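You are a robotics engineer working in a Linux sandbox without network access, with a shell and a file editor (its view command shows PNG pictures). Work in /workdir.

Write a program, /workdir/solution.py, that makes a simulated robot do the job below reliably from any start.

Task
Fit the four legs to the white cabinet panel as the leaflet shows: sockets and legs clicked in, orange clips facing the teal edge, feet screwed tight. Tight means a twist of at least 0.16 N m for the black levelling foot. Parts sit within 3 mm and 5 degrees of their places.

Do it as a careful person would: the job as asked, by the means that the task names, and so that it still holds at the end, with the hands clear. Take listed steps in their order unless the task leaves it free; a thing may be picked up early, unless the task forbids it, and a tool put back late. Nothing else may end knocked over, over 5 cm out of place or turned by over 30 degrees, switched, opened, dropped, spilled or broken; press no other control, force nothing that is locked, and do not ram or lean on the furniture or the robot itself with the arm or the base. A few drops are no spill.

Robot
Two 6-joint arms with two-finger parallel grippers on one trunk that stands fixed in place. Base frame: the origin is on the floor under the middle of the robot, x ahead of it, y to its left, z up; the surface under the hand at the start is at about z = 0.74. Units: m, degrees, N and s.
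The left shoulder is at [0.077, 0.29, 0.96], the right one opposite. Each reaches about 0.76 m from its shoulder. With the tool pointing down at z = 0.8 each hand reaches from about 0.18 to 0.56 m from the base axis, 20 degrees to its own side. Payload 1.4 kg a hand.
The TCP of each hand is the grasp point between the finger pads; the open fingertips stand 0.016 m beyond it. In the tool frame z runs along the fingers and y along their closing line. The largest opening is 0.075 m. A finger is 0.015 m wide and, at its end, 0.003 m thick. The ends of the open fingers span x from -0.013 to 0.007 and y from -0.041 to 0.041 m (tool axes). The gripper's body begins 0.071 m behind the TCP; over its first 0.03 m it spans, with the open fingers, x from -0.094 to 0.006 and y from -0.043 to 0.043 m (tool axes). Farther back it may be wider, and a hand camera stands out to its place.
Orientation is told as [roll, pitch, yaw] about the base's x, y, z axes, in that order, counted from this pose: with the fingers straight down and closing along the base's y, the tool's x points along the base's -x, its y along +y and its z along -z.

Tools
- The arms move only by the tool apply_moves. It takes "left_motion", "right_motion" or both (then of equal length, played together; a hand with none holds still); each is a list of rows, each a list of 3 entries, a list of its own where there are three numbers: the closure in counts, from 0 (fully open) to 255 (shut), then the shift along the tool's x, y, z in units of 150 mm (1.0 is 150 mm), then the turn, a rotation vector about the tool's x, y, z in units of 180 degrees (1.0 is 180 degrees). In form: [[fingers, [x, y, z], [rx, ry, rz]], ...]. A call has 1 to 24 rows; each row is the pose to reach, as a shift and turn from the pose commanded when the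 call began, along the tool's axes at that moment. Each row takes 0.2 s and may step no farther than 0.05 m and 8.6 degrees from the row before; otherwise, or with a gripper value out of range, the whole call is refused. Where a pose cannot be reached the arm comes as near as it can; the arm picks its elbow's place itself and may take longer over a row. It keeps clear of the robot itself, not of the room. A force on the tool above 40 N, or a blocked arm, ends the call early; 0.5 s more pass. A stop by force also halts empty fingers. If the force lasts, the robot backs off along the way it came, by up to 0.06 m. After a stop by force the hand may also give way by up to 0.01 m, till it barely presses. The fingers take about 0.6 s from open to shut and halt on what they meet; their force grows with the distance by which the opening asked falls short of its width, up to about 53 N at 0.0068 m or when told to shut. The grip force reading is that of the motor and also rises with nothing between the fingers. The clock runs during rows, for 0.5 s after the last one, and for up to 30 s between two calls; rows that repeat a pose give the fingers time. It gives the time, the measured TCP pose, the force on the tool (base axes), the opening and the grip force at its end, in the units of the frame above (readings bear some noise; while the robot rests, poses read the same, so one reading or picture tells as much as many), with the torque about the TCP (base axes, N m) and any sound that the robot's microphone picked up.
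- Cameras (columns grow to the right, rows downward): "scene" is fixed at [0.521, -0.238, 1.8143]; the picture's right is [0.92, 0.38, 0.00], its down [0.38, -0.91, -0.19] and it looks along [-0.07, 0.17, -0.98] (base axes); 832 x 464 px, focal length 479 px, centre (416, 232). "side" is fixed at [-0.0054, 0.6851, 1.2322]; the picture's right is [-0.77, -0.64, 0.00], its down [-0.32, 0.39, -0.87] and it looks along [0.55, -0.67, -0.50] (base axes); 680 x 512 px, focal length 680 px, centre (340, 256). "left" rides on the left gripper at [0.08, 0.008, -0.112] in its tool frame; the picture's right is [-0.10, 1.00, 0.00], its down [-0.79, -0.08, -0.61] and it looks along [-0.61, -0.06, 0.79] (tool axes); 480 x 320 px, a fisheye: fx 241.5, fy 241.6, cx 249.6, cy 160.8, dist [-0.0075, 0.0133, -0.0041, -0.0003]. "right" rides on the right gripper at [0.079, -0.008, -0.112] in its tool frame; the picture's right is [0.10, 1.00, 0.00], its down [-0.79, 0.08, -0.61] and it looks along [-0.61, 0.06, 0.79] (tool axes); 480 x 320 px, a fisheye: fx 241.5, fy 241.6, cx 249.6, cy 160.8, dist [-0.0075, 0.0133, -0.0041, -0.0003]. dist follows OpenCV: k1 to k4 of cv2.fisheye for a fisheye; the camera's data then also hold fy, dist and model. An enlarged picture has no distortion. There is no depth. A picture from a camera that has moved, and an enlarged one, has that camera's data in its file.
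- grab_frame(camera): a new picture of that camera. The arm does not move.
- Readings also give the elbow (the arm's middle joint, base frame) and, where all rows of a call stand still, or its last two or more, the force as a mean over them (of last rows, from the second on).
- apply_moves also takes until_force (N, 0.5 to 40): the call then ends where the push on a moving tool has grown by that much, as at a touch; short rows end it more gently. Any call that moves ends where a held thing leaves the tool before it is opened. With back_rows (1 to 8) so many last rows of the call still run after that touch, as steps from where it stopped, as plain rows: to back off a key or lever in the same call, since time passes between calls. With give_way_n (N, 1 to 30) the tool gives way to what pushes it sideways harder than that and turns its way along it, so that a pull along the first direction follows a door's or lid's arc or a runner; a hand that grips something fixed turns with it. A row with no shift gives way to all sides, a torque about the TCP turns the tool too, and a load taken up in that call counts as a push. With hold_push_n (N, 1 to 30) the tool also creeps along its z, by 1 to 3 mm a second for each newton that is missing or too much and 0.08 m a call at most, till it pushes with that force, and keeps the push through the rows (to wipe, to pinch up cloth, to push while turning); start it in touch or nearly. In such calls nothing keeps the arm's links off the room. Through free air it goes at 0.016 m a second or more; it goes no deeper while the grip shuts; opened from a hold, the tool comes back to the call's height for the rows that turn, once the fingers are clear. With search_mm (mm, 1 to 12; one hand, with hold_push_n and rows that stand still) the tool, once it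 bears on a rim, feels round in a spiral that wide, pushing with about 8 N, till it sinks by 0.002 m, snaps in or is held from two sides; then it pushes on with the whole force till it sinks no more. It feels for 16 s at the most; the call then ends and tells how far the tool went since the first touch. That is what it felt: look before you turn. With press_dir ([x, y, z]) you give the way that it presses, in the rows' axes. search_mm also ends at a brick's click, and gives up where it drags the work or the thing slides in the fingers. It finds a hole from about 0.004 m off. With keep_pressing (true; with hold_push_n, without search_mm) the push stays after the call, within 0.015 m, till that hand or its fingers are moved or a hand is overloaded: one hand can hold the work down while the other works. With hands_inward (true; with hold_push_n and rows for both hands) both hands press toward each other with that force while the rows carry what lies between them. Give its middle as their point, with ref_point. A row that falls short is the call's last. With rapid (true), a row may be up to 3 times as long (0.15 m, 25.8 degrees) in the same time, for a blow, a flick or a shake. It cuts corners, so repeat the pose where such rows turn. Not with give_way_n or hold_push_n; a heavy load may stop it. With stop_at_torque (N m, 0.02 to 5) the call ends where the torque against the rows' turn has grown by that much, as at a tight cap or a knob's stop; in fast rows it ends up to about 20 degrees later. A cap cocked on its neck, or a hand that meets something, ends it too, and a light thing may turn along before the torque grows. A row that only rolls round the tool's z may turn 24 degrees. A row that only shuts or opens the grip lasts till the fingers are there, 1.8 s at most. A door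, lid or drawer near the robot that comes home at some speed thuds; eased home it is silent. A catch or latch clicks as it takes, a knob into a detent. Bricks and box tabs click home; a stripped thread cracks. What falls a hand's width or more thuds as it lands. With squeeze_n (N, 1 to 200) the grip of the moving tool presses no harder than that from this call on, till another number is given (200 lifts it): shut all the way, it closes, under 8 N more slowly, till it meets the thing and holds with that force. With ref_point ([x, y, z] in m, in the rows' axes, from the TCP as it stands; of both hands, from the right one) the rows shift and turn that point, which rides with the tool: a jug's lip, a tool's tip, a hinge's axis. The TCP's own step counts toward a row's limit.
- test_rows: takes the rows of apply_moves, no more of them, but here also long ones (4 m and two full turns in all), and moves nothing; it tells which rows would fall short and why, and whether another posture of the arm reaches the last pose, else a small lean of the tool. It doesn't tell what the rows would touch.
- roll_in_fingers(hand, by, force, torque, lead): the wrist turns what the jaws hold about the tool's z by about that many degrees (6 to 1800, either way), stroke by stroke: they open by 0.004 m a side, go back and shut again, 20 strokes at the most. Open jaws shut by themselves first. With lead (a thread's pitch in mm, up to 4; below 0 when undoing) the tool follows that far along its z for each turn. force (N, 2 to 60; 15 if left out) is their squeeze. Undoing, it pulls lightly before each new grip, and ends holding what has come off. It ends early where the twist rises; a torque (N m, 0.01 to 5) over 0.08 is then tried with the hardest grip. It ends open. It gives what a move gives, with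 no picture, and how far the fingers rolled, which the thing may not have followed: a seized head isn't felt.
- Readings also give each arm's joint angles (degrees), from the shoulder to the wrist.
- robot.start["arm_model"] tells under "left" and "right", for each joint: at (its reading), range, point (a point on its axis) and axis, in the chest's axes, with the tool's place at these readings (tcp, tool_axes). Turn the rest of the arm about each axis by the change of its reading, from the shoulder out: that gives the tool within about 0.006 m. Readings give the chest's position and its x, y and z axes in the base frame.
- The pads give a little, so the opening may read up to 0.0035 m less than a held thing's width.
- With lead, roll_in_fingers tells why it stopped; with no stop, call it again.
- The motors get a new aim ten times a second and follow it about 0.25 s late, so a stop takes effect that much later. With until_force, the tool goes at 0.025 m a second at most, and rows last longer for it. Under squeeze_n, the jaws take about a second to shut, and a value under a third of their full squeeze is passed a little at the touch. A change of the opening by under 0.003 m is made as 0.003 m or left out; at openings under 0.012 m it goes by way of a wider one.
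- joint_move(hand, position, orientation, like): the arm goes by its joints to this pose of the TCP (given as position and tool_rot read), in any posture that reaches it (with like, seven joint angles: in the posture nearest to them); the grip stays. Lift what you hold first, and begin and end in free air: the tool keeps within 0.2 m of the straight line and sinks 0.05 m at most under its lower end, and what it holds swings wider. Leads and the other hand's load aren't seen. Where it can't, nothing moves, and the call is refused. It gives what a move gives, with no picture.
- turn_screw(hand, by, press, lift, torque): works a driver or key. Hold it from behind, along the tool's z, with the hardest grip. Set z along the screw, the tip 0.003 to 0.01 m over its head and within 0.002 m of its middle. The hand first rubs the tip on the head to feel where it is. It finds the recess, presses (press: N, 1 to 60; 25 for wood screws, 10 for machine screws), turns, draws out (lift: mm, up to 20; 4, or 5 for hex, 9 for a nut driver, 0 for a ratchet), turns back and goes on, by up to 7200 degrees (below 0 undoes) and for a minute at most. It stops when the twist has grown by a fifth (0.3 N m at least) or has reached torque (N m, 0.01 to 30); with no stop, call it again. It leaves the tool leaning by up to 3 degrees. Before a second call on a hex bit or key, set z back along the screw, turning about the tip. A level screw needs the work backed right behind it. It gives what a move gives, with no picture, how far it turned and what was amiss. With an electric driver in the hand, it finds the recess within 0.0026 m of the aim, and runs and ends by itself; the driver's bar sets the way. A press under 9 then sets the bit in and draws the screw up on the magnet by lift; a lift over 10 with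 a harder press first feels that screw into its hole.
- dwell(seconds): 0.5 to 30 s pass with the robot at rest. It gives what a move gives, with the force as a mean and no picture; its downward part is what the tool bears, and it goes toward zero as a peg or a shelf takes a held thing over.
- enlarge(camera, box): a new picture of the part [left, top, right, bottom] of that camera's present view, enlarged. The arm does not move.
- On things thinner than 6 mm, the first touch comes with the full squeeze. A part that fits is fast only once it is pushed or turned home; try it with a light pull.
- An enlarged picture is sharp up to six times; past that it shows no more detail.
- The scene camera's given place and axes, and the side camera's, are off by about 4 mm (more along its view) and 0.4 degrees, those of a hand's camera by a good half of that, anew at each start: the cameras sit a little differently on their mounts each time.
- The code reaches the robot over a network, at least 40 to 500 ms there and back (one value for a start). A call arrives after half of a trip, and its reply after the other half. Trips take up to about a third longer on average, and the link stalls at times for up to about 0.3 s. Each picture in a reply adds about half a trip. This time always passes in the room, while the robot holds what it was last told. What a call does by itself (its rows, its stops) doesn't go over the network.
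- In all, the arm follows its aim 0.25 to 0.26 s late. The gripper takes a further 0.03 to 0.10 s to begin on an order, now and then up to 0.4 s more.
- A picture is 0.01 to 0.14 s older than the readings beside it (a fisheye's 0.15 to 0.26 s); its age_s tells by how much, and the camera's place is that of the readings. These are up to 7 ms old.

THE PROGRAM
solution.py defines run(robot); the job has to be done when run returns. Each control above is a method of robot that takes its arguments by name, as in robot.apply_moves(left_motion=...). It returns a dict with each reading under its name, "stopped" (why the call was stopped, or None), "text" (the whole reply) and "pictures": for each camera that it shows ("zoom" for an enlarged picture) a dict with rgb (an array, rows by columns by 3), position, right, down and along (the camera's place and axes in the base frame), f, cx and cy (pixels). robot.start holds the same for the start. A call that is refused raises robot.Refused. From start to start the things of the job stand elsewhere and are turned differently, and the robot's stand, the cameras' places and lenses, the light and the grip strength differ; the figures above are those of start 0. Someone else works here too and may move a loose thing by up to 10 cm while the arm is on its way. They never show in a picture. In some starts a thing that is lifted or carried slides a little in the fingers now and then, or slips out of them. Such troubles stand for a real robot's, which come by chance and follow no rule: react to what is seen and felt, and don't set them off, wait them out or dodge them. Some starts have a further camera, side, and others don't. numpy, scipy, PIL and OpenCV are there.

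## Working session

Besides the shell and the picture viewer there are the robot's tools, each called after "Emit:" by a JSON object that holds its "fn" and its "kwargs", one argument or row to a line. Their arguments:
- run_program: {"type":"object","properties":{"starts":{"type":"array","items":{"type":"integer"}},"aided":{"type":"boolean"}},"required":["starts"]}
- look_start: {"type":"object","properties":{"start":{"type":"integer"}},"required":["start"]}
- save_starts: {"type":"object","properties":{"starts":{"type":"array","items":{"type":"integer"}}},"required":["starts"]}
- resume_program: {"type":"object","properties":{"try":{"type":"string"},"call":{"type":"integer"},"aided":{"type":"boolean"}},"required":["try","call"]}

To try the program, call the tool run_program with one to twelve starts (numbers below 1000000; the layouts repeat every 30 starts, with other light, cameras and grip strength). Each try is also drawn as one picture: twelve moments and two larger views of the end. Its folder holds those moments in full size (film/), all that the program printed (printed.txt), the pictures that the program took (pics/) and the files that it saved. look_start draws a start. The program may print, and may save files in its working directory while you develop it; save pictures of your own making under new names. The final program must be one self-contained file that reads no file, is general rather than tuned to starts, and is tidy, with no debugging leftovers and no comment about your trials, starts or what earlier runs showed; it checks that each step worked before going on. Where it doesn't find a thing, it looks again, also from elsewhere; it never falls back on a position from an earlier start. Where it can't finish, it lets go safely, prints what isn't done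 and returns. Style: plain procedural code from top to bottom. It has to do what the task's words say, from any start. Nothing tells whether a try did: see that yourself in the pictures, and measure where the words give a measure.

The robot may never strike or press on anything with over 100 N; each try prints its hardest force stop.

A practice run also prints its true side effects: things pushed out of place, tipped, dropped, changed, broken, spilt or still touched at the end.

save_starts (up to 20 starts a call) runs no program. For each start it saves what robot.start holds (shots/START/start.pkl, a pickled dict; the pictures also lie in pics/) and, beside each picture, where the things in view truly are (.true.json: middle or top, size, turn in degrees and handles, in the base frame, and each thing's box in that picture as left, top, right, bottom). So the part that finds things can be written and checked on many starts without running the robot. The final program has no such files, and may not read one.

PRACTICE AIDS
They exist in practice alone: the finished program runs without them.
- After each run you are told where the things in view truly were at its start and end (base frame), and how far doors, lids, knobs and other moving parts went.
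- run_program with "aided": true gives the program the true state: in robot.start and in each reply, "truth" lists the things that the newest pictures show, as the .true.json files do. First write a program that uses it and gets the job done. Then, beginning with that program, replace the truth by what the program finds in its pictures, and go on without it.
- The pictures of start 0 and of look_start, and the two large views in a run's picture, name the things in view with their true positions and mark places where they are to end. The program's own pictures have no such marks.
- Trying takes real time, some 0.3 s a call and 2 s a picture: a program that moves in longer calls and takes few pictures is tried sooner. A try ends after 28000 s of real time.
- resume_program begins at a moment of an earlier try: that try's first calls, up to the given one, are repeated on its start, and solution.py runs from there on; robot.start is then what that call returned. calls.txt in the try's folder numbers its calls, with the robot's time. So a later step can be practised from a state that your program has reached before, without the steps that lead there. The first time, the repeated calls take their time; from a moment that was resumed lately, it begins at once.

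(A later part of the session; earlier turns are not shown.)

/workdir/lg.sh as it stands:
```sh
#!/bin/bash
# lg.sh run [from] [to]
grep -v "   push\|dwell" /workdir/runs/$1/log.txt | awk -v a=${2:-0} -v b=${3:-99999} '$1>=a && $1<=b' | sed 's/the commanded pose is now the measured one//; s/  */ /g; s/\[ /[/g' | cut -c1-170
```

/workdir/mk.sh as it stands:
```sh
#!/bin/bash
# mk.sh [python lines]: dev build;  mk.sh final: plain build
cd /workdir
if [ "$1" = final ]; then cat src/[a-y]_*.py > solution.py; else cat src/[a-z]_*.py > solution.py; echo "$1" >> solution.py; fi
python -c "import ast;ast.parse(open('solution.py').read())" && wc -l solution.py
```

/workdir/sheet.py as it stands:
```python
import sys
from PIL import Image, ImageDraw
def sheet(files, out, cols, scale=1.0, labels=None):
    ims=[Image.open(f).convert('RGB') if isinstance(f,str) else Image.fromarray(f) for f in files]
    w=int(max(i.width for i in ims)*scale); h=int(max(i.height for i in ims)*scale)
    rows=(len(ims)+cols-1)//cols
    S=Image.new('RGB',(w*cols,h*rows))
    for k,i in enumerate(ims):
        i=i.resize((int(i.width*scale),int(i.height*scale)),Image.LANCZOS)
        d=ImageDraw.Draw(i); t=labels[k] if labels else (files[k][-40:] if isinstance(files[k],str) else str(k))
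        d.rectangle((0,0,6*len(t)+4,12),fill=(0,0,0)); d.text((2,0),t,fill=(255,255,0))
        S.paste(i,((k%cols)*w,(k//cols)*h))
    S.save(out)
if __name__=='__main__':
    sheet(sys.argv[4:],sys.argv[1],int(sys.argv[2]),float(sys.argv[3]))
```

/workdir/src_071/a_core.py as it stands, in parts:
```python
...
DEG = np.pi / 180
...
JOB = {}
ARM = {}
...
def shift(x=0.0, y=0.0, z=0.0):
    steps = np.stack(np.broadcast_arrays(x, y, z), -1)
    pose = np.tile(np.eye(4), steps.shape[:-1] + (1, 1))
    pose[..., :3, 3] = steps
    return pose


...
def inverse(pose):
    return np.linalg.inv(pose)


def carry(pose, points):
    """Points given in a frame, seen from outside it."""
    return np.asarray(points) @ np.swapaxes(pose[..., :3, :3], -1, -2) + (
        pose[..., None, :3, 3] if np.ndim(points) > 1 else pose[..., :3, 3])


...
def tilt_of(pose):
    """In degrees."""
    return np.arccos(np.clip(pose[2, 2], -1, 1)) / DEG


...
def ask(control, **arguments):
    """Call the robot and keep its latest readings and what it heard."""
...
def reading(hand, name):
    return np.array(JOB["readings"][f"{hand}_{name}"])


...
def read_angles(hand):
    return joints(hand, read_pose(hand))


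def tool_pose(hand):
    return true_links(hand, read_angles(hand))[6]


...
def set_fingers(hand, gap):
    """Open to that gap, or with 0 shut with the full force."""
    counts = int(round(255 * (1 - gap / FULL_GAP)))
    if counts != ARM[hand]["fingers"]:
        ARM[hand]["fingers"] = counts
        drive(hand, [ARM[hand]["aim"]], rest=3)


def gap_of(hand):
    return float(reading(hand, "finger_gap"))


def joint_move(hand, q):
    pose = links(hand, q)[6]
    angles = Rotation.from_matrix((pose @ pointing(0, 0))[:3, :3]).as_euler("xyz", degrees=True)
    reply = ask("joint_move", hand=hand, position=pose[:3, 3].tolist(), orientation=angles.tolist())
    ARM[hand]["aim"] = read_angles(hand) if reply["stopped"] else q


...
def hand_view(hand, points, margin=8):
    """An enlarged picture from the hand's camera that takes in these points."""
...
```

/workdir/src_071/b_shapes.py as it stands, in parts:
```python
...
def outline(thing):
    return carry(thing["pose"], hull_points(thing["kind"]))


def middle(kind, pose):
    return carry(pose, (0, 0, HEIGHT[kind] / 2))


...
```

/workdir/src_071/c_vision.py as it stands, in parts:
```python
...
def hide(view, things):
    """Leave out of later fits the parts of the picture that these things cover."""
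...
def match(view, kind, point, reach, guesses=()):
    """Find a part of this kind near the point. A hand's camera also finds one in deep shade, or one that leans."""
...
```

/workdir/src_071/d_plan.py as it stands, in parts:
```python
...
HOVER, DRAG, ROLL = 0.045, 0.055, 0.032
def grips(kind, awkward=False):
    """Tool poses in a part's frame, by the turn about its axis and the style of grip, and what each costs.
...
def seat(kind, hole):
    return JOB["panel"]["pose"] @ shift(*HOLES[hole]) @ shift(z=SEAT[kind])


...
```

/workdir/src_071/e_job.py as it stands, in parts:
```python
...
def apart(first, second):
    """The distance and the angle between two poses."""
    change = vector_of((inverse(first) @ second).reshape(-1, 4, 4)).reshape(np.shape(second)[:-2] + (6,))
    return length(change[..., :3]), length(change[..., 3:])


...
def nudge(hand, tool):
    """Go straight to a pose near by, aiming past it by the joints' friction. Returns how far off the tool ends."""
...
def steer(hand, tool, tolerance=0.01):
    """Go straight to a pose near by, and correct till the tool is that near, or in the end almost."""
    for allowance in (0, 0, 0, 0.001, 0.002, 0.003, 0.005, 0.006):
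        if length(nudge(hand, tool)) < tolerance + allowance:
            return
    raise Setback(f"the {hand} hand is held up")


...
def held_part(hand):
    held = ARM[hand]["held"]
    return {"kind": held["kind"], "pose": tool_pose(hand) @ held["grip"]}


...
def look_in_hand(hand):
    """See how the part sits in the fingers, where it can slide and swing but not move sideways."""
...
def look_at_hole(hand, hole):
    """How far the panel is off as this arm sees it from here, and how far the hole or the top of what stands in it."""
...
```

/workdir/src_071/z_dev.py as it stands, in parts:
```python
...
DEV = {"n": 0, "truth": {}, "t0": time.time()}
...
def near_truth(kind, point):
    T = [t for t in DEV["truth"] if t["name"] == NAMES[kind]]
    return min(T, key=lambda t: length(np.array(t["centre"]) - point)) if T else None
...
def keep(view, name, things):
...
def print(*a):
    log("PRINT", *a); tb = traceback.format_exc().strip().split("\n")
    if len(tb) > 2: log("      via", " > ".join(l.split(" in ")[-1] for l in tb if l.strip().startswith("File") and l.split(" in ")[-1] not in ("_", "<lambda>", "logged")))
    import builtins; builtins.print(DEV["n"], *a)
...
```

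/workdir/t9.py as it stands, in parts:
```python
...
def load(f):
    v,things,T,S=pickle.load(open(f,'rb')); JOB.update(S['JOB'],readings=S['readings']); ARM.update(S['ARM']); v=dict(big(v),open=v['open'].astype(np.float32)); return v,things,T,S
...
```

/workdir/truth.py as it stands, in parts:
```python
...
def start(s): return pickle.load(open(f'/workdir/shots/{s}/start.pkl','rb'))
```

View /workdir/o.png

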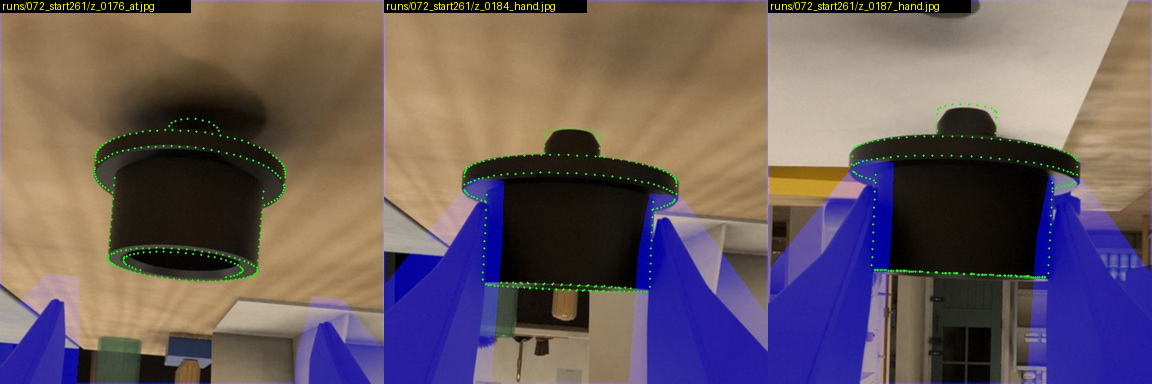

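```bash
cd /workdir && cat offl.py | head -20; cat > t81.py <<'E'
exec(open('t9.py').read().split("if __name__")[0])
for f in ('0176_at','0184_hand','0187_hand'):
    v,things,T,S=load(f'runs/072_start261/z_{f}.pkl')
    tool=tool_pose('right'); g=inverse(tool)@things[0]['pose']
    print(f,'tool',tool[:3,3]*1000,'q',read_angles('right')/DEG,'axis pts in tool',[carry(g,(0,0,h))*1000 for h in (0.016,0.028,0.04)], 'truth',[t['centre'] for t in T if 'socket' in t['name']])
print(ARM['right']['errors'][:6]/DEG, ARM['right']['errors'][6:12]/DEG, ARM['right']['errors'][12:15]*1000,ARM['right']['errors'][18:21]*1000)
E
python3 t81.py
grep -h -A3 " shut " runs/06[0-6]_*/log.txt runs/05[5-9]_*/log.txt | grep -v steer | grep -A1 " shut 0.04" | grep -v "^--" | paste - - | sed 's/  */ /g; s/\[ /[/g' | awk '{ if ($5>=38) print }' | cut -c1-150 | head -70
```

```text
import pickle,glob,sys,time
from sheet import sheet
for f in sorted(glob.glob('/workdir/src/[a-y]_*.py')): exec(open(f).read())
np.set_printoptions(precision=4,suppress=True,linewidth=150)
def big(v): return dict({k:x for k,x in v.items() if k not in('grey','panel','clip','open')},rgb=v['rgb'].astype(np.float32))
def draw(view,things,im=None,col=(0,255,0),sc=1):
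    im=np.ascontiguousarray(view['rgb'].astype(np.uint8)) if im is None else im
    for t in things:
        if t['kind'] in HEIGHT or t['kind']=='panel':
            for p in visible_edges(view,t['kind'],t['pose'],0.003)[1]*sc: cv2.circle(im,(int(p[0]),int(p[1])),0,col,-1)
            if t['kind']=='leg': p=project(view,carry(t['pose'],(0,0,0.085)))*sc; cv2.circle(im,(int(p[0]),int(p[1])),3,(255,0,0),-1)
        elif t['kind'] in BOXES:
            cv2.polylines(im,[(project(view,carry(t['pose'],top_corners(t['kind'])))*sc).astype(np.int32)],True,(0,255,255),1)
    return im
KIND={'socket':'black leg socket','leg':'grey cabinet leg','clip':'orange plinth clip','foot':'black levelling foot'}
def mosaic(D):
    whole=big(D['whole']); zoom=D['tiles'][0]['f']/whole['f']
    view = {"rgb": cv2.resize(whole["rgb"], None, fx=zoom, fy=zoom), "pose": whole["pose"], "f": whole["f"] * zoom, "centre": whole["centre"] * zoom, "hidden": []}
    for t in D['tiles']: paste(view,big(t))
    return view
0176_at tool [ 690.3 -296.   810.5] q [-0.2 63.  60.4 10.4 -1.1  2.7] axis pts in tool [array([16. , -2.6, 66.6]), array([ 6.5, -2.6, 59.3]), array([-3.1, -2.6, 52. ])] truth [[0.317, 0.053, 0.766], [0.527, -0.097, 0.766], [0.527, 0.053, 0.766], [0.732, -0.301, 0.76], [0.438, -0.233, 0.748]]
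0184_hand tool [ 700.7 -298.3  805.7] q [-0.5 67.3 52.5 14.9 -1.5  2.5] axis pts in tool [array([ 1.4, -1.3, 26.1]), array([-7.9, -0.9, 18.5]), array([-17.1,  -0.5,  10.9])] truth [[0.317, 0.053, 0.766], [0.527, -0.097, 0.766], [0.527, 0.053, 0.766], [0.716, -0.3, 0.792], [0.438, -0.233, 0.748]]
0187_hand tool [ 313.  -112.5  819.9] q [ 16.   14.2 137.5  12.7 -47.4 -54.7] axis pts in tool [array([ 1.6, -1.1, 27. ]), array([-8. , -0.8, 19.7]), array([-17.6,  -0.4,  12.4])] truth [[0.317, 0.053, 0.766], [0.527, -0.097, 0.766], [0.527, 0.053, 0.766], [0.312, -0.1, 0.807], [0.438, -0.233, 0.748]]
[-0.5 -0.8 -1.2 -4.6  0.5 -3.3] [-0.   0.  -0.  -0.   0.1  0. ] [-23.7  12.5  -4.1] [-0.5  1.5 -2.2]
590 shut 0.0425 tilt 42	597 in_hand share 1.00 found 48 moved [1.4 -0.9 -1.9] [0. -0. 0.] err[-2. 0.4 4. ] tilt 179/178
614 shut 0.0423 tilt 46	620 in_hand share 0.64 found 56 moved [8.3 -2.1 -4.1] [-0. 0. -0.] err[-14.2 1.6 1.3] tilt 74/91
478 shut 0.0425 tilt 38	481 in_hand share 0.94 found 89 moved [1.5 -0.6 -0.1] [-0. 0.4 -0.4] err[-1. 0.5 -0.5] tilt 1/1 head -0.6
521 shut 0.0425 tilt 39	524 in_hand share 1.00 found 87 moved [0.2 -0. -0.7] [0.1 0.4 -0. ] err[4.1 -1.2 0.1] tilt 0/0 head 1.0
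188 shut 0.043 tilt 52	191 in_hand share 0.92 found 145 moved [-0.8 -0.7 0.6] [-0.1 -0.3 0.2] err[-0.3 -1.5 -0.5] tilt 0/0
462 shut 0.0422 tilt 38	465 in_hand share 0.92 found 63 moved [-1.5 -0.1 0.3] [0.3 0.4 0.3] err[2.9 -0.3 0.7] tilt 1/1 head -0.5
497 shut 0.0422 tilt 44	502 in_hand share 1.00 found 72 moved [-0.4 -0.9 -0.4] [0. -0.6 0.3] err[-0.8 -1.3 0. ] tilt 1/0 head -0.4
1257 shut 0.0427 tilt 68	1265 at_clip panel 0.93 73 clip 0.98 90 askew 14.1 [-0.7 0.3 26.8] err[1.5 -1.3 -1. ] tilt 0/0 head -0.4
1280 shut 0.0413 tilt 68	1289 at_clip panel 1.00 82 clip 0.97 122 askew -1.7 [0.6 -0.2 26.5] err[0.2 1.3 -1.2] tilt 1/0 head 0.9
639 shut 0.0418 tilt 41	644 in_hand share 0.95 found 78 moved [-0.7 -0.2 0.6] [0.4 -0.1 -0.1] err[0.4 -0.3 -0. ] tilt 0/0 head 0.8
659 shut 0.0422 tilt 45	662 in_hand share 1.00 found 67 moved [-0. 0.1 0. ] [0.1 0.1 -0.2] err[-2.1 0. 0.1] tilt 0/0 head -0.3
699 shut 0.0422 tilt 53	705 in_hand share 1.00 found 86 moved [-0.2 -0.2 -0.9] [-0.6 0.6 -1. ] err[-1.5 -0.2 -0.5] tilt 1/0 head -0.2
720 shut 0.0428 tilt 38	723 in_hand share 1.00 found 81 moved [-0.4 0. -0.7] [0. 0. -0.] err[1.2 0.7 0.6] tilt 1/0 head 0.5
87 shut 0.0418 tilt 43	90 in_hand share 1.00 found 70 moved [-0.9 -1.5 0.8] [0.3 0.3 -0.1] err[0.5 4. 2.8] tilt 29/29
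91 shut 0.043 tilt 45	94 in_hand share 0.87 found 86 moved [-0. -1.5 0.1] [-0.2 0.6 0.2] err[-1.8 -0.9 1.1] tilt 2/1
193 shut 0.0422 tilt 51	196 in_hand share 0.82 found 99 moved [0.2 -1.5 1.7] [0.2 -1.1 -0.3] err[-4. -0.8 1.1] tilt 1/1
443 shut 0.0422 tilt 45	446 in_hand share 1.00 found 71 moved [-1.1 -1.8 -0.9] [-0.1 0.4 0.2] err[-1.1 -2.2 0.2] tilt 1/0 head -0.5
483 shut 0.0428 tilt 49	488 in_hand share 1.00 found 65 moved [-0.7 -0.3 0. ] [0.8 0. 0.7] err[0.5 2.4 1.1] tilt 0/0 head 0.0
499 shut 0.0423 tilt 39	502 in_hand share 0.94 found 88 moved [-0.9 -0.5 0.6] [0.2 -0. 0.1] err[2.8 2.7 1.5] tilt 1/1 head 0.4
534 shut 0.0423 tilt 57	543 at_clip panel 1.00 80 clip 1.00 104 askew -0.4 [0.5 0.4 27.8] err[-0.1 0.7 0.1] tilt 1/0 head -0.3
214 shut 0.0426 tilt 52	217 in_hand share 0.93 found 141 moved [-1.2 0.2 2.4] [-0.2 -0.3 0.3] err[0.8 -1. 1.8] tilt 1/1
495 shut 0.0427 tilt 39	498 in_hand share 1.00 found 81 moved [0.3 -0.1 -1.7] [1.1 1.1 1.1] err[1.1 -0.5 1.5] tilt 0/1 head -0.7
562 shut 0.0421 tilt 38	565 in_hand share 0.99 found 76 moved [-0.7 0.2 -0.8] [0.5 0.4 0.1] err[-1. -0.5 0.2] tilt 0/1 head 0.5
206 shut 0.0416 tilt 44	209 in_hand share 0.86 found 81 moved [-0.9 -0.7 1.5] [0.2 -0.1 -0.2] err[-2.5 -0.1 1.6] tilt 1/1
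564 shut 0.0426 tilt 38	567 in_hand share 0.98 found 65 moved [-0.7 -0.6 0.8] [-0.6 0.4 -0.9] err[-0.8 -0.8 1.6] tilt 1/0 head 0.1
606 shut 0.0419 tilt 46	609 in_hand share 1.00 found 63 moved [-2.1 -0.3 4.1] [0.4 0.1 0.1] err[4.7 -0.7 -1.1] tilt 1/1 head 0.2
439 shut 0.0422 tilt 39	442 in_hand share 0.99 found 95 moved [-0.2 -0.4 0.1] [-0.5 0.9 -1.3] err[2.4 -1.6 1. ] tilt 1/1 head 1.0
214 shut 0.0422 tilt 48	217 in_hand share 0.93 found 151 moved [-0.7 0.3 2.1] [-0.8 1.2 1.1] err[-0.8 -0.9 1.2] tilt 28/28
485 shut 0.0421 tilt 38	488 in_hand share 1.00 found 73 moved [-0. -1.4 -1.2] [0.6 0.3 0.8] err[2.5 -0.7 -0.2] tilt 0/1 head 0.0
541 shut 0.0422 tilt 39	544 in_hand share 0.95 found 91 moved [0. -0.2 -0.5] [-0. 0.9 -0.3] err[-0. -0.2 0.1] tilt 1/2 head -1.0
187 shut 0.0417 tilt 52	192 in_hand share 0.89 found 148 moved [-3.9 -0.9 8.9] [0.9 -0.3 -1.1] err[0.9 -0.8 -2.3] tilt 1/1
411 shut 0.0421 tilt 45	414 in_hand share 1.00 found 68 moved [-0.6 0.5 -0.2] [-0.6 -0.2 -0.2] err[1.1 -1.2 1.1] tilt 1/1 head 0.1
85 shut 0.0423 tilt 44	88 in_hand share 0.88 found 81 moved [-0.8 0.4 -1. ] [-0.1 -1.8 0.1] err[-0.5 2.2 1.1] tilt 1/1
495 shut 0.0425 tilt 38	501 in_hand share 1.00 found 58 moved [-0.1 -0.2 -0.8] [1.1 0.1 1.3] err[-1.7 -0.1 0.7] tilt 1/0 head 1.2
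511 shut 0.0423 tilt 39	514 in_hand share 0.94 found 86 moved [-0.3 0. -0. ] [-0.2 0.6 -0.5] err[-2.3 -3.2 1.4] tilt 1/1 head -1.2
685 shut 0.0422 tilt 38	688 in_hand share 1.00 found 70 moved [1.8 0.3 -1. ] [0.2 0.5 0.3] err[0.9 -0.9 1.1] tilt 1/1 head -0.4
723 shut 0.0422 tilt 38	726 in_hand share 0.95 found 73 moved [-0.2 -0.1 -0.6] [0.6 0.2 -0.7] err[0.1 -1.3 0.7] tilt 1/0 head 0.5
461 shut 0.0421 tilt 39	464 in_hand share 1.00 found 82 moved [-1.3 -0.4 -0.6] [0.3 0.4 0.1] err[0.2 0.7 -0.2] tilt 1/1 head -0.2
525 shut 0.0418 tilt 45	528 in_hand share 1.00 found 71 moved [-2.7 -0.7 0.8] [0.9 1.3 0.5] err[2.7 -0.6 -1.8] tilt 1/1 head -0.0
472 shut 0.043 tilt 49	477 in_hand share 0.96 found 88 moved [-1.6 0.8 1.6] [1.9 0.5 1.6] err[0.3 1.6 -0.1] tilt 1/1 head -0.4
549 shut 0.0422 tilt 39	552 in_hand share 1.00 found 71 moved [-1. -0.6 0. ] [-0.6 0.7 -1.6] err[2. 2. 0.3] tilt 1/1 head -0.2
453 shut 0.0424 tilt 38	456 in_hand share 1.00 found 74 moved [-0.1 -0.2 0.1] [0.6 0.5 0.5] err[2.6 1.1 -0.1] tilt 0/0 head -0.4
489 shut 0.0424 tilt 38	492 in_hand share 1.00 found 76 moved [-0.7 0.7 0.8] [-0.5 0.2 -0.7] err[0.1 0.4 1.1] tilt 1/0 head 0.6
483 shut 0.0427 tilt 38	486 in_hand share 0.97 found 67 moved [1.5 -0.6 -1. ] [-0.3 0.2 -0.7] err[0.2 0.9 2.2] tilt 1/1 head 0.4
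159 shut 0.0425 tilt 45	162 in_hand share 0.97 found 72 moved [-1.6 -0.4 1.6] [-1. -0.3 0.4] err[-0.5 -0.7 -0.2] tilt 28/28
206 shut 0.043 tilt 49	209 in_hand share 1.00 found 68 moved [-2.2 -0.8 1.1] [0.7 0.4 -0.3] err[2. 1.1 1.4] tilt 29/29
442 shut 0.0427 tilt 39	445 in_hand share 1.00 found 79 moved [0.5 -0.3 -1.6] [0. 0.8 0.6] err[2.9 -1.8 0.1] tilt 0/0 head 0.9
480 shut 0.0422 tilt 39	483 in_hand share 0.90 found 90 moved [-0.4 -0.3 -1.1] [-0. 0.4 0.1] err[-1.5 0.2 1.3] tilt 1/0 head 1.1
121 shut 0.0428 tilt 53	124 in_hand share 0.92 found 142 moved [-1.3 -3. 1.2] [0. -0.9 -0. ] err[1.2 -2.3 -0.4] tilt 1/0
161 shut 0.0428 tilt 43	164 in_hand share 0.84 found 83 moved [-0.6 0.1 2.5] [-0.1 -0.8 0.1] err[2.3 -1.3 0.9] tilt 1/0
527 shut 0.0428 tilt 38	530 in_hand share 0.98 found 82 moved [0.1 -0.3 -1.7] [-0.6 0.9 -0.8] err[2.3 1. 0.7] tilt 0/1 head -0.6
609 shut 0.0418 tilt 42	614 in_hand share 0.98 found 58 moved [-0.5 -3. -0. ] [0.3 -0. -0.1] err[-2.2 -2.1 -1.7] tilt 0/0 head -0.7
478 shut 0.0424 tilt 39	481 in_hand share 0.98 found 92 moved [-0.3 -0.2 0.9] [-0.5 0.5 -0.4] err[0.3 -1.6 0.6] tilt 1/0 head -0.7
90 shut 0.042 tilt 52	93 in_hand share 0.95 found 135 moved [-2.8 -0.9 1.4] [0.2 -0.8 -0.3] err[1.4 1.7 1.1] tilt 1/0
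519 shut 0.0426 tilt 52	522 in_hand share 1.00 found 71 moved [-3.3 0.6 3.4] [0.2 -0.2 0.1] err[0. -0.7 1.7] tilt 1/0 head 0.2
565 shut 0.0423 tilt 38	570 in_hand share 1.00 found 58 moved [-0.2 -0.7 -0.2] [0.9 0. 1.3] err[-0.3 0.4 -0.1] tilt 0/1 head -0.7
593 shut 0.0426 tilt 38	596 in_hand share 0.95 found 78 moved [-1.3 0.3 -0.4] [-0.7 1.8 -0.4] err[-0.9 1.9 0.2] tilt 1/0 head 0.3
507 shut 0.0419 tilt 39	510 in_hand share 1.00 found 76 moved [0.7 -0.4 -0.8] [-0.6 0.8 -1.2] err[-0. 2.3 0.3] tilt 1/1 head 0.2
554 shut 0.0413 tilt 45	560 in_hand share 0.88 found 74 moved [-4.2 -1.4 4.3] [2.8 1.4 1.4] err[-2.8 -2.3 -2. ] tilt 2/0 head 6.0
414 shut 0.0428 tilt 39	417 in_hand share 0.91 found 82 moved [0.5 -0.6 -1.9] [1.2 0.9 1.9] err[2.2 -0. 0.2] tilt 0/1 head -1.0
454 shut 0.0423 tilt 38	457 in_hand share 0.99 found 95 moved [2.1 -1.4 -1.9] [-5.1 0.2 -6.4] err[0.9 -0.3 1.8] tilt 1/1 head -0.7
87 shut 0.0421 tilt 39	90 in_hand share 0.84 found 86 moved [0.1 1. -1. ] [-0.2 1.3 0.2] err[1. 0.4 2.4] tilt 29/29
191 shut 0.0421 tilt 52	193 ! stopped in row 5 (right hand): the held thing left the tool; the commanded pose is now the measured one 
213 shut 0.0418 tilt 52	216 in_hand share 0.76 found 111 moved [-2.6 1. 4.1] [0.6 -1. -0.8] err[1.6 1.3 1.2] tilt 1/2
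462 shut 0.0418 tilt 39	465 in_hand share 0.92 found 80 moved [0.6 0.1 0.6] [-0.1 1. 0.7] err[3.2 1.1 -0.4] tilt 0/0 head 0.3
523 shut 0.0428 tilt 39	526 in_hand share 0.92 found 88 moved [1.5 -0.1 -0.1] [-0.1 1. 0.1] err[1. -2.8 -2.8] tilt 1/1 head 0.6
```

```bash
cd /workdir && cat > x_260.py <<'E'
def script():
    r = JOB["robot"]; JOB["readings"] = r.start
    print({k: v for k, v in r.start.items() if k.startswith("right") or k in ("heard", "stopped")})
    print("tool", tool_pose("right")[:3, 3] * 1000, "seat", seat("leg", 1)[:3, 3] * 1000)
    p = ask("grab_frame", camera="right")
    print([(t["name"], t["centre"], t.get("tilt")) for t in p["truth"] if "leg" in t["name"] or "panel" in t["name"]])
    look_in_hand("right")
    print("held", held_part("right")["pose"][:3, 3] * 1000, held_part("right")["pose"][:3, 2] / DEG, "grip", ARM["right"]["held"]["grip"][:3, 3] * 1000)
    look_at_hole("right", 1)
DEV.update(resume="/workdir/runs/072_start260/z_0240_hole.pkl", script=script, verbose=1)
E
./mk.sh "$(cat x_260.py)"
```

```text
2346 solution.py
```

Emit:
{"fn": "resume_program", "kwargs": {
  "try": "071_start260",
  "call": 277,
  "aided": true
}}

```text
start 260: the program ran to its end; ended at 500 s after 3 calls; force stops 0; side effects: leg tube is still touched; picture: runs/073_start260/film.png
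truly, at the start (base frame, m): white cabinet panel middle [0.462, 0.03, 0.749], turned -91.0 degrees; orange plinth clip middle [0.67, 0.338, 0.748], turned -129.0 degrees; orange plinth clip middle [0.575, -0.326, 0.748], turned 45.0 degrees; black leg socket middle [0.274, 0.253, 0.76], turned 154.0 degrees; grey cabinet leg middle [0.481, 0.382, 0.756], turned -170.0 degrees; black levelling foot middle [0.282, -0.085, 0.757], turned 56.0 degrees; black leg socket middle [0.689, -0.245, 0.76], turned 6.0 degrees; grey cabinet leg middle [0.295, -0.206, 0.756], turned -69.0 degrees; black levelling foot middle [0.417, -0.316, 0.757], turned 6.0 degrees; black leg socket middle [0.575, 0.351, 0.76], turned 85.0 degrees; grey cabinet leg middle [0.407, 0.344, 0.756], turned -168.0 degrees; black levelling foot middle [0.29, 0.356, 0.757], turned 69.0 degrees; black leg socket middle [0.602, -0.197, 0.76], turned -176.0 degrees; grey cabinet leg middle [0.491, -0.289, 0.79], turned -85.0 degrees; black levelling foot middle [0.316, -0.309, 0.757], turned -133.0 degrees; socket rack middle [0.485, 0.237, 0.748], turned -90.0 degrees
truly, at the end (base frame, m): white cabinet panel middle [0.462, 0.031, 0.749], turned -91.0 degrees; orange plinth clip middle [0.67, 0.338, 0.748], turned -129.0 degrees; orange plinth clip middle [0.575, -0.326, 0.748], turned 45.0 degrees; black leg socket middle [0.537, -0.076, 0.766], turned 153.0 degrees; grey cabinet leg middle [0.481, 0.382, 0.756], turned -170.0 degrees; black levelling foot middle [0.282, -0.085, 0.757], turned 56.0 degrees; black leg socket middle [0.387, -0.072, 0.766], turned 109.0 degrees; grey cabinet leg middle [0.295, -0.206, 0.756], turned -69.0 degrees; black levelling foot middle [0.417, -0.316,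 0.757], turned 6.0 degrees; black leg socket middle [0.542, 0.134, 0.766], turned 58.0 degrees; grey cabinet leg middle [0.407, 0.344, 0.756], turned -168.0 degrees; black levelling foot middle [0.29, 0.356, 0.757], turned 69.0 degrees; black leg socket middle [0.392, 0.137, 0.766], turned 172.0 degrees; grey cabinet leg middle [0.531, -0.078, 0.836], turned -86.0 degrees; black levelling foot middle [0.316, -0.309, 0.757], turned -133.0 degrees; socket rack middle [0.492, -0.2, 0.748], turned -100.0 degrees
240 {'stopped': None, 'right_position': [0.5271, -0.0778, 0.8677], 'right_tool_rot': [0.8, -24.4, 15.7], 'right_wrist_force': [-1.9, -1.6, 13.2], 'right_mean force': [-2.13, -1.22, 12.96], 'right_torque': [-0.09, 0.32, 0.06], 'right_finger_gap': 0.0307, 'right_gripper_force': 57.6, 'right_joint angles': [25.7, 45.7, 0.0, 67.1, 43.0, 93.3, 9.1], 'right_elbow': [0.248, -0.2089, 1.1441], "right joints allow a turn about the tool's z of": [110.0, -130.0]}
240 tool [523.9 -88.9 867.5] seat [533.8 -88.3 763. ]
241 [('white cabinet panel', [0.462, 0.031, 0.749], 0), ('black leg socket', [0.537, -0.076, 0.766], 1), ('grey cabinet leg', [0.481, 0.382, 0.756], 90), ('black leg socket', [0.387, -0.072, 0.766], 0), ('grey cabinet leg', [0.295, -0.206, 0.756], 90), ('black leg socket', [0.542, 0.134, 0.766], 0), ('grey cabinet leg', [0.407, 0.344, 0.756], 90), ('black leg socket', [0.392, 0.137, 0.766], 1), ('grey cabinet leg', [0.53, -0.078, 0.836], 0)]
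242 held [526.6 -89.5 783. ] [-0.5  0.1 57.3] grip [34.3 -0.7 77.2]
```

Emit:
{"fn": "resume_program", "kwargs": {
  "try": "071_start260",
  "call": 293,
  "aided": true
}}

```text
start 260: the program ran to its end; ended at 528 s after 4 calls; force stops 0; side effects: leg tube is still touched; picture: runs/074_start260/film.png
truly, at the start (base frame, m): white cabinet panel middle [0.462, 0.03, 0.749], turned -91.0 degrees; orange plinth clip middle [0.67, 0.338, 0.748], turned -129.0 degrees; orange plinth clip middle [0.575, -0.326, 0.748], turned 45.0 degrees; black leg socket middle [0.274, 0.253, 0.76], turned 154.0 degrees; grey cabinet leg middle [0.481, 0.382, 0.756], turned -170.0 degrees; black levelling foot middle [0.282, -0.085, 0.757], turned 56.0 degrees; black leg socket middle [0.689, -0.245, 0.76], turned 6.0 degrees; grey cabinet leg middle [0.295, -0.206, 0.756], turned -69.0 degrees; black levelling foot middle [0.417, -0.316, 0.757], turned 6.0 degrees; black leg socket middle [0.575, 0.351, 0.76], turned 85.0 degrees; grey cabinet leg middle [0.407, 0.344, 0.756], turned -168.0 degrees; black levelling foot middle [0.29, 0.356, 0.757], turned 69.0 degrees; black leg socket middle [0.602, -0.197, 0.76], turned -176.0 degrees; grey cabinet leg middle [0.491, -0.289, 0.79], turned -85.0 degrees; black levelling foot middle [0.316, -0.309, 0.757], turned -133.0 degrees; socket rack middle [0.485, 0.237, 0.748], turned -90.0 degrees
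truly, at the end (base frame, m): white cabinet panel middle [0.461, 0.03, 0.749], turned -92.0 degrees; orange plinth clip middle [0.67, 0.338, 0.748], turned -129.0 degrees; orange plinth clip middle [0.575, -0.326, 0.748], turned 45.0 degrees; black leg socket middle [0.535, -0.077, 0.766], turned 152.0 degrees; grey cabinet leg middle [0.481, 0.382, 0.756], turned -170.0 degrees; black levelling foot middle [0.282, -0.085, 0.757], turned 56.0 degrees; black leg socket middle [0.385, -0.072, 0.766], turned 109.0 degrees; grey cabinet leg middle [0.295, -0.206, 0.756], turned -69.0 degrees; black leg socket middle [0.542, 0.133, 0.766], turned 57.0 degrees; grey cabinet leg middle [0.407, 0.344, 0.756], turned -168.0 degrees; black levelling foot middle [0.29, 0.356, 0.757], turned 69.0 degrees; black leg socket middle [0.392, 0.137, 0.766], turned 172.0 degrees; grey cabinet leg middle [0.535, -0.077, 0.813], turned -86.0 degrees; black levelling foot middle [0.316, -0.309, 0.757], turned -133.0 degrees; socket rack middle [0.492, -0.2, 0.748], turned -100.0 degrees; cabinet leg leaflet middle [0.789, 0.062, 0.873], turned -85.0 degrees
240 {'stopped': None, 'right_position': [0.5333, -0.0761, 0.8484], 'right_tool_rot': [1.1, -24.9, 15.4], 'right_wrist_force': [4.3, 1.4, -5.1], 'right_torque': [0.3, -0.39, 0.03], 'right_finger_gap': 0.0307, 'right_gripper_force': 58.0, 'right_joint angles': [25.6, 47.8, 0.0, 67.9, 39.5, 93.2, 9.3], 'right_elbow': [0.255, -0.2071, 1.1372], "right joints allow a turn about the tool's z of": [110.0, -130.0], 'heard': 'snap'}
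240 tool [530.  -87.6 848.2] seat [533.8 -88.3 763. ]
241 [('white cabinet panel', [0.461, 0.031, 0.749], 0), ('black leg socket', [0.536, -0.077, 0.766], 0), ('grey cabinet leg', [0.481, 0.382, 0.756], 90), ('black leg socket', [0.386, -0.072, 0.766], 0), ('grey cabinet leg', [0.295, -0.206, 0.756], 90), ('black leg socket', [0.542, 0.133, 0.766], 0), ('grey cabinet leg', [0.407, 0.344, 0.756], 90), ('black leg socket', [0.392, 0.138, 0.766], 0), ('grey cabinet leg', [0.536, -0.077, 0.813], 0), ('cabinet leg leaflet', [0.789, 0.062, 0.873], 0)]
243 held [530.4 -89.2 763.8] [ 1.   0.8 57.3] grip [37.2 -1.3 75.9]
```

```bash
cd /workdir && cat > x_260.py <<'E'
def script():
    r = JOB["robot"]; JOB["readings"] = r.start; h = "right"
    ARM[h]["aim"] = read_angles(h); joint_move(h, read_angles(h))
    low = tool_pose(h)
    for up in (0.008, 0.016, 0.028, 0.053, 0.0):
        for k in range(3):
            m = nudge(h, shift(z=up) @ low)
            print(up, m * 1000, f"{apart(tool_pose(h), low)[1] / DEG:.1f}", (ARM[h]["aim"] - read_angles(h)) / DEG, reading(h, "wrist_force"), reading(h, "torque"))
        p = ask("grab_frame", camera="right")
        print([(t["centre"], t.get("tilt"), t["yaw"]) for t in p["truth"] if "panel" in t["name"]])
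DEV.update(resume="/workdir/runs/072_start260/z_0240_hole.pkl", script=script, verbose=1)
E
./mk.sh "$(cat x_260.py)"
```

```text
2347 solution.py
```

Emit:
{"fn": "resume_program", "kwargs": {
  "try": "071_start260",
  "call": 293,
  "aided": true
}}

```text
start 260: the program ran to its end; ended at 549 s after 21 calls; force stops 0; side effects: leg tube is still touched; picture: runs/075_start260/film.png
truly, at the start (base frame, m): white cabinet panel middle [0.462, 0.03, 0.749], turned -91.0 degrees; orange plinth clip middle [0.67, 0.338, 0.748], turned -129.0 degrees; orange plinth clip middle [0.575, -0.326, 0.748], turned 45.0 degrees; black leg socket middle [0.274, 0.253, 0.76], turned 154.0 degrees; grey cabinet leg middle [0.481, 0.382, 0.756], turned -170.0 degrees; black levelling foot middle [0.282, -0.085, 0.757], turned 56.0 degrees; black leg socket middle [0.689, -0.245, 0.76], turned 6.0 degrees; grey cabinet leg middle [0.295, -0.206, 0.756], turned -69.0 degrees; black levelling foot middle [0.417, -0.316, 0.757], turned 6.0 degrees; black leg socket middle [0.575, 0.351, 0.76], turned 85.0 degrees; grey cabinet leg middle [0.407, 0.344, 0.756], turned -168.0 degrees; black levelling foot middle [0.29, 0.356, 0.757], turned 69.0 degrees; black leg socket middle [0.602, -0.197, 0.76], turned -176.0 degrees; grey cabinet leg middle [0.491, -0.289, 0.79], turned -85.0 degrees; black levelling foot middle [0.316, -0.309, 0.757], turned -133.0 degrees; socket rack middle [0.485, 0.237, 0.748], turned -90.0 degrees
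truly, at the end (base frame, m): white cabinet panel middle [0.456, 0.02, 0.749], turned -92.0 degrees; orange plinth clip middle [0.67, 0.338, 0.748], turned -129.0 degrees; orange plinth clip middle [0.575, -0.326, 0.748], turned 45.0 degrees; black leg socket middle [0.531, -0.087, 0.766], turned 152.0 degrees; grey cabinet leg middle [0.481, 0.382, 0.756], turned -170.0 degrees; black levelling foot middle [0.282, -0.085, 0.757], turned 56.0 degrees; black leg socket middle [0.381, -0.083, 0.766], turned 109.0 degrees; grey cabinet leg middle [0.295, -0.206, 0.756], turned -69.0 degrees; black leg socket middle [0.537, 0.123, 0.766], turned 58.0 degrees; grey cabinet leg middle [0.407, 0.344, 0.756], turned -168.0 degrees; black levelling foot middle [0.29, 0.356, 0.757], turned 69.0 degrees; black leg socket middle [0.387, 0.127, 0.766], turned 172.0 degrees; grey cabinet leg middle [0.531, -0.087, 0.813], turned -87.0 degrees; black levelling foot middle [0.316, -0.309, 0.757], turned -133.0 degrees; socket rack middle [0.492, -0.2, 0.748], turned -100.0 degrees; cabinet leg leaflet middle [0.789, 0.062, 0.873], turned -85.0 degrees
242 0.008 [-0.2  0.3 -7.3] 0.2 [-0.1 -1.  -0.8  1.2 -0.  -0.2] [-2.6 -1.2 -3.7] [ 0.2 -0.2 -0. ]
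243 0.008 [-0.7 -1.3 -6.6] 0.5 [-0.  -1.6 -1.2  1.6 -0.2 -0.2] [-3.3 -1.2 -7.1] [ 0.1 -0.5 -0.1]
244 0.008 [-1.1 -0.1 -6.4] 0.6 [ 0.1 -1.9 -1.3  1.4 -0.2 -0.2] [ 0.2 -0.3 -6.5] [ 0.2 -0.3 -0. ]
245 [([0.46, 0.03, 0.749], 0, -92.0)]
246 0.016 [ -1.4  -2.7 -11.8] 1.1 [-0.  -2.3 -1.7  1.8 -0.5  0. ] [ 3.1  2.3 -7.6] [ 0.  -0.5 -0. ]
247 0.016 [ -2.5  -1.9 -10.6] 1.4 [ 0.  -2.4 -1.2  1.  -0.8  0.4] [-0.7 -0.7 -7.7] [-0.1 -0.5 -0. ]
248 0.016 [ -2.4  -2.2 -11.1] 1.4 [-0.1 -2.4 -1.4  0.5 -1.   0.6] [-1.7 -1.6 -6.5] [ 0.  -0.3  0. ]
249 [([0.459, 0.027, 0.751], 1, -92.0)]
250 0.028 [ -3.9  -6.5 -16.8] 2.8 [-0.1 -2.8 -1.6  0.1 -2.3  0.9] [-0.7 -0.2 -8.7] [-0.3 -0.4 -0. ]
251 0.028 [ -3.9  -6.3 -16.6] 2.8 [-0.  -3.  -1.3 -0.9 -2.4  1.2] [ 0.2 -0.5 -8. ] [-0.4 -0.4 -0. ]
252 0.028 [ -3.9  -6.3 -16.5] 2.9 [ 0.  -3.1 -1.1 -1.9 -2.5  1.3] [-0.1 -0.1 -7.7] [-0.5 -0.4 -0. ]
253 [([0.457, 0.022, 0.755], 2, -93.0)]
254 0.053 [ -9.5 -13.8 -30.1] 5.9 [-0.1 -3.9 -2.2 -1.1 -3.9  1.6] [ -2.5  -0.7 -10.4] [-0.8 -0.7  0.1]
255 0.053 [ -5.2 -15.1 -26.8] 5.7 [-0.1 -3.8 -1.8 -2.2 -4.7  2.2] [10.2  5.2 -9.2] [-1.  -0.4 -0.1]
256 0.053 [ -5.9 -13.7 -27.6] 5.6 [-0.  -3.8 -2.  -2.1 -4.6  2.1] [ -2.   -0.1 -10.1] [-0.8 -0.5  0. ]
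257 [([0.456, 0.008, 0.763], 5, -93.0)]
258 0.0 [ -7.  -10.2   0.6] 2.4 [ 0.8 -0.6 -0.2 -3.5 -0.8  0.9] [ 3.1 -0.4  0. ] [-0.2  0.3  0. ]
259 0.0 [-6.1 -9.1  0.4] 2.3 [ 1.5  0.7 -0.3 -3.7  0.2 -0.1] [-0.2 -4.6  1.3] [0.4 0.5 0. ]
260 0.0 [-5.5 -7.9  0.3] 2.1 [ 1.8  0.8  0.2 -3.7  0.2 -0.4] [ 1.2 -4.6  2.3] [0.5 0.5 0. ]
261 [([0.456, 0.02, 0.749], 0, -92.0)]
```

```bash
cd /workdir && cat > x_261.py <<'E'
def script():
    h = "right"; part = [p for p in JOB["loose"] if p["kind"] == "socket"][0]
    def show(tag):
        v = hand_view(h, outline(part), 30); hide(v, []); v["plain"] = False
        s = match(v, "socket", middle("socket", part["pose"]), 0.014, [part["pose"]]); g = inverse(tool_pose(h)) @ s["pose"]
        print(tag, f"gap {gap_of(h)*1000:.1f} share {s['share']:.2f} tilt {tilt_of(s['pose']):.0f}", "at", middle("socket", s["pose"]) * 1000, "in tool", carry(g, (0, 0, 0.0305)) * 1000, "tool", tool_pose(h)[:3, 3] * 1000, "F", reading(h, "wrist_force"), near_truth("socket", np.array([0.73, -0.3, 0.76]))["centre"])
        keep(v, "x", [s]); part["pose"] = s["pose"]
    show("hover")
    tools, costs = grips("socket")
    tools = part["pose"] @ tools; d, a = apart(tool_pose(h) @ shift(z=HOVER), tools); i = np.unravel_index(np.argmin(a + 5 * d), a.shape); tool = tools[i]
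    steer(h, tool @ shift(z=-0.02), 0.002); show("near")
    steer(h, tool, 0.0015); show("there")
    for gap in (0.054, 0.049, 0.045, 0.041, 0):
        set_fingers(h, gap); show("shut")
DEV.update(resume="/workdir/runs/072_start261/z_0176_at.pkl", script=script, verbose=1)
E
./mk.sh "$(cat x_261.py)"
```

```text
2351 solution.py
```

Emit:
{"fn": "resume_program", "kwargs": {
  "try": "072_start261",
  "call": 176,
  "aided": true
}}

```text
start 261: the program ran to its end; ended at 361 s after 22 calls; force stops 0; side effects: leg socket is still touched; picture: runs/076_start261/film.png
truly, at the start (base frame, m): white cabinet panel middle [0.422, -0.025, 0.749], turned 0.0 degrees; orange plinth clip middle [0.57, 0.284, 0.748], turned 109.0 degrees; orange plinth clip middle [0.585, -0.209, 0.748], turned -178.0 degrees; black leg socket middle [0.387, 0.25, 0.76], turned -49.0 degrees; grey cabinet leg middle [0.407, 0.326, 0.756], turned -86.0 degrees; black levelling foot middle [0.276, 0.165, 0.757], turned 87.0 degrees; black leg socket middle [0.393, -0.239, 0.764], turned -83.0 degrees; grey cabinet leg middle [0.203, -0.38, 0.756], turned -137.0 degrees; black levelling foot middle [0.252, -0.202, 0.757], turned -161.0 degrees; black leg socket middle [0.467, 0.172, 0.764], turned -103.0 degrees; grey cabinet leg middle [0.257, 0.347, 0.756], turned -60.0 degrees; black levelling foot middle [0.279, 0.263, 0.757], turned -61.0 degrees; black leg socket middle [0.732, -0.301, 0.76], turned -20.0 degrees; grey cabinet leg middle [0.442, -0.362, 0.756], turned 59.0 degrees; black levelling foot middle [0.247, -0.293, 0.757], turned -122.0 degrees; socket rack middle [0.424, 0.182, 0.748], turned -103.0 degrees
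truly, at the end (base frame, m): white cabinet panel middle [0.422, -0.025, 0.749], turned 0.0 degrees; orange plinth clip middle [0.57, 0.284, 0.748], turned 109.0 degrees; orange plinth clip middle [0.585, -0.209, 0.748], turned -178.0 degrees; black leg socket middle [0.317, 0.053, 0.766], turned -102.0 degrees; grey cabinet leg middle [0.407, 0.326, 0.756], turned -86.0 degrees; black levelling foot middle [0.276, 0.165, 0.757], turned 87.0 degrees; black leg socket middle [0.527, -0.097, 0.766], turned -48.0 degrees; grey cabinet leg middle [0.203, -0.38, 0.756], turned -137.0 degrees; black levelling foot middle [0.252, -0.202, 0.757], turned -161.0 degrees; black leg socket middle [0.527, 0.053, 0.766], turned -49.0 degrees; grey cabinet leg middle [0.257, 0.347, 0.756], turned -60.0 degrees; black levelling foot middle [0.279, 0.263, 0.757], turned -61.0 degrees; black leg socket middle [0.733, -0.3, 0.761], turned -20.0 degrees; grey cabinet leg middle [0.442, -0.362, 0.756], turned 59.0 degrees; black levelling foot middle [0.247, -0.293, 0.757], turned -122.0 degrees; socket rack middle [0.438, -0.233, 0.748], turned -83.0 degrees
177 hover gap 60.5 share 0.91 tilt 0 at [ 733.4 -299.   760.1] in tool [ 4.2 -2.7 58.7] tool [ 690.3 -296.   810.5] F [ 0.4 -0.6 -0.1] [0.732, -0.301, 0.76]
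181 near gap 60.5 share 0.85 tilt 1 at [ 735.  -300.3  759.9] in tool [ 0.4 -2.2 29.7] tool [ 711.8 -298.1  788.8] F [-0.9 -0.8 -0.8] [0.732, -0.301, 0.76]
188 there gap 60.5 share 0.84 tilt 0 at [ 740.5 -299.5  759.3] in tool [-3.6 -1.3 15.1] tool [ 726.4 -298.1  776.2] F [-0.4  0.  -0.1] [0.732, -0.301, 0.76]
190 shut gap 54.5 share 0.84 tilt 1 at [ 741.6 -300.2  759.2] in tool [-4.3 -1.6 15. ] tool [ 727.1 -298.5  775.5] F [ 0.9 -0.5  0.1] [0.732, -0.301, 0.76]
192 shut gap 49.4 share 0.93 tilt 1 at [ 742.4 -299.7  758.6] in tool [-6.6 -1.1 15.4] tool [ 726.3 -298.6  773.3] F [-2.  -0.7 -0.3] [0.732, -0.301, 0.76]
194 shut gap 45.4 share 0.91 tilt 1 at [ 742.2 -300.1  758.5] in tool [-6.4 -1.4 15.6] tool [ 726.1 -298.7  773.5] F [-2.2  0.2  0.3] [0.732, -0.301, 0.76]
196 shut gap 42.5 share 0.91 tilt 1 at [ 741.9 -299.6  758.6] in tool [-6.4 -0.7 15.4] tool [ 725.9 -298.7  773.5] F [-2.5 -0.3  1. ] [0.732, -0.3, 0.76]
198 shut gap 41.8 share 0.91 tilt 2 at [ 743.  -299.6  759.3] in tool [-6.4 -0.7 15.3] tool [ 727.2 -298.7  774.2] F [ 6.9 -0.1 -0.6] [0.733, -0.3, 0.761]
```

```bash
cd /workdir && ./lg.sh 076_start261 | grep -v PRINT; ls runs/076_start261/*.pkl; cat > t81.py <<'E'
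exec(open('t9.py').read().split("if __name__")[0])
for f in sorted(glob.glob('runs/076_start261/z_*_x.pkl')):
    v,things,T,S=load(f)
    tool=tool_pose('right'); g=inverse(tool)@things[0]['pose']
    print(f[-12:],'q',read_angles('right')/DEG,JOB['readings']['right_joint angles'],'aim',ARM['right']['aim']/DEG,'socket axis',things[0]['pose'][:3,2]/DEG, 'cam z',v['pose'][2,3])
E
python3 t81.py; python3 sheet.py o.png 4 0.8 runs/076_start261/z_0177_x.jpg runs/076_start261/z_0181_x.jpg runs/076_start261/z_0188_x.jpg runs/076_start261/z_0198_x.jpg
```

```text
180 steer 3 [0.6 0.7 1.2] 0.2deg lag [0. -0.6 0.2 -0.2 0.3 0.2]
187 steer 6 [-0.7 0.8 0.8] 0.1deg lag [0. 1. -1.3 0.8 0.1 0.2]
197 shut 0.0418 tilt 52
198 END t 366
runs/076_start261/z_0177_x.pkl
runs/076_start261/z_0181_x.pkl
runs/076_start261/z_0188_x.pkl
runs/076_start261/z_0190_x.pkl
runs/076_start261/z_0192_x.pkl
runs/076_start261/z_0194_x.pkl
runs/076_start261/z_0196_x.pkl
runs/076_start261/z_0198_x.pkl
z_0177_x.pkl q [-0.2 63.  60.4 10.4 -1.1  2.7] [-0.2, 63.0, 0.0, 60.5, 10.3, 88.9, 2.7] aim [-0.3 64.  59.5 10.4 -1.2  2.6] socket axis [ 0.   0.3 57.3] cam z 0.8208535363132248
z_0181_x.pkl q [-0.5 71.2 49.7 11.8 -1.5  2.6] [-0.5, 71.2, 0.0, 49.7, 11.7, 88.5, 2.6] aim [-0.5 70.6 49.9 11.6 -1.2  2.8] socket axis [ 0.5  0.4 57.3] cam z 0.7965214029008163
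z_0188_x.pkl q [-0.4 78.8 37.1 16.6 -1.2  2.7] [-0.4, 79.0, 0.0, 36.8, 16.8, 88.7, 2.6] aim [-0.4 79.8 35.8 17.4 -1.1  2.9] socket axis [ 0.   0.5 57.3] cam z 0.7837970961409342
z_0190_x.pkl q [-0.4 79.6 35.5 17.7 -1.3  2.6] [-0.5, 79.7, 0.0, 35.3, 17.7, 88.6, 2.6] aim [-0.4 79.8 35.8 17.4 -1.1  2.9] socket axis [-0.   0.6 57.3] cam z 0.7836137924186248
z_0192_x.pkl q [-0.5 79.4 36.4 16.9 -1.4  2.6] [-0.5, 79.2, 0.0, 36.8, 16.7, 88.6, 2.6] aim [-0.4 79.8 35.8 17.4 -1.1  2.9] socket axis [ 0.9  0.  57.3] cam z 0.7813930289057456
z_0194_x.pkl q [-0.5 79.1 37.  16.5 -1.4  2.6] [-0.5, 79.1, 0.0, 37.1, 16.6, 88.6, 2.6] aim [-0.4 79.8 35.8 17.4 -1.1  2.9] socket axis [ 0.8  0.1 57.3] cam z 0.7812868906832884
z_0196_x.pkl q [-0.5 79.  37.3 16.4 -1.4  2.6] [-0.5, 79.0, 0.0, 37.3, 16.4, 88.6, 2.6] aim [-0.4 79.8 35.8 17.4 -1.1  2.9] socket axis [ 0.9  1.1 57.3] cam z 0.7812888585492573
z_0198_x.pkl q [-0.5 80.2 34.6 18.2 -1.4  2.6] [-0.5, 80.2, 0.0, 34.5, 18.3, 88.6, 2.6] aim [-0.4 79.8 35.8 17.4 -1.1  2.9] socket axis [ 1.1  1.2 57.3] cam z 0.7827308216839057
```

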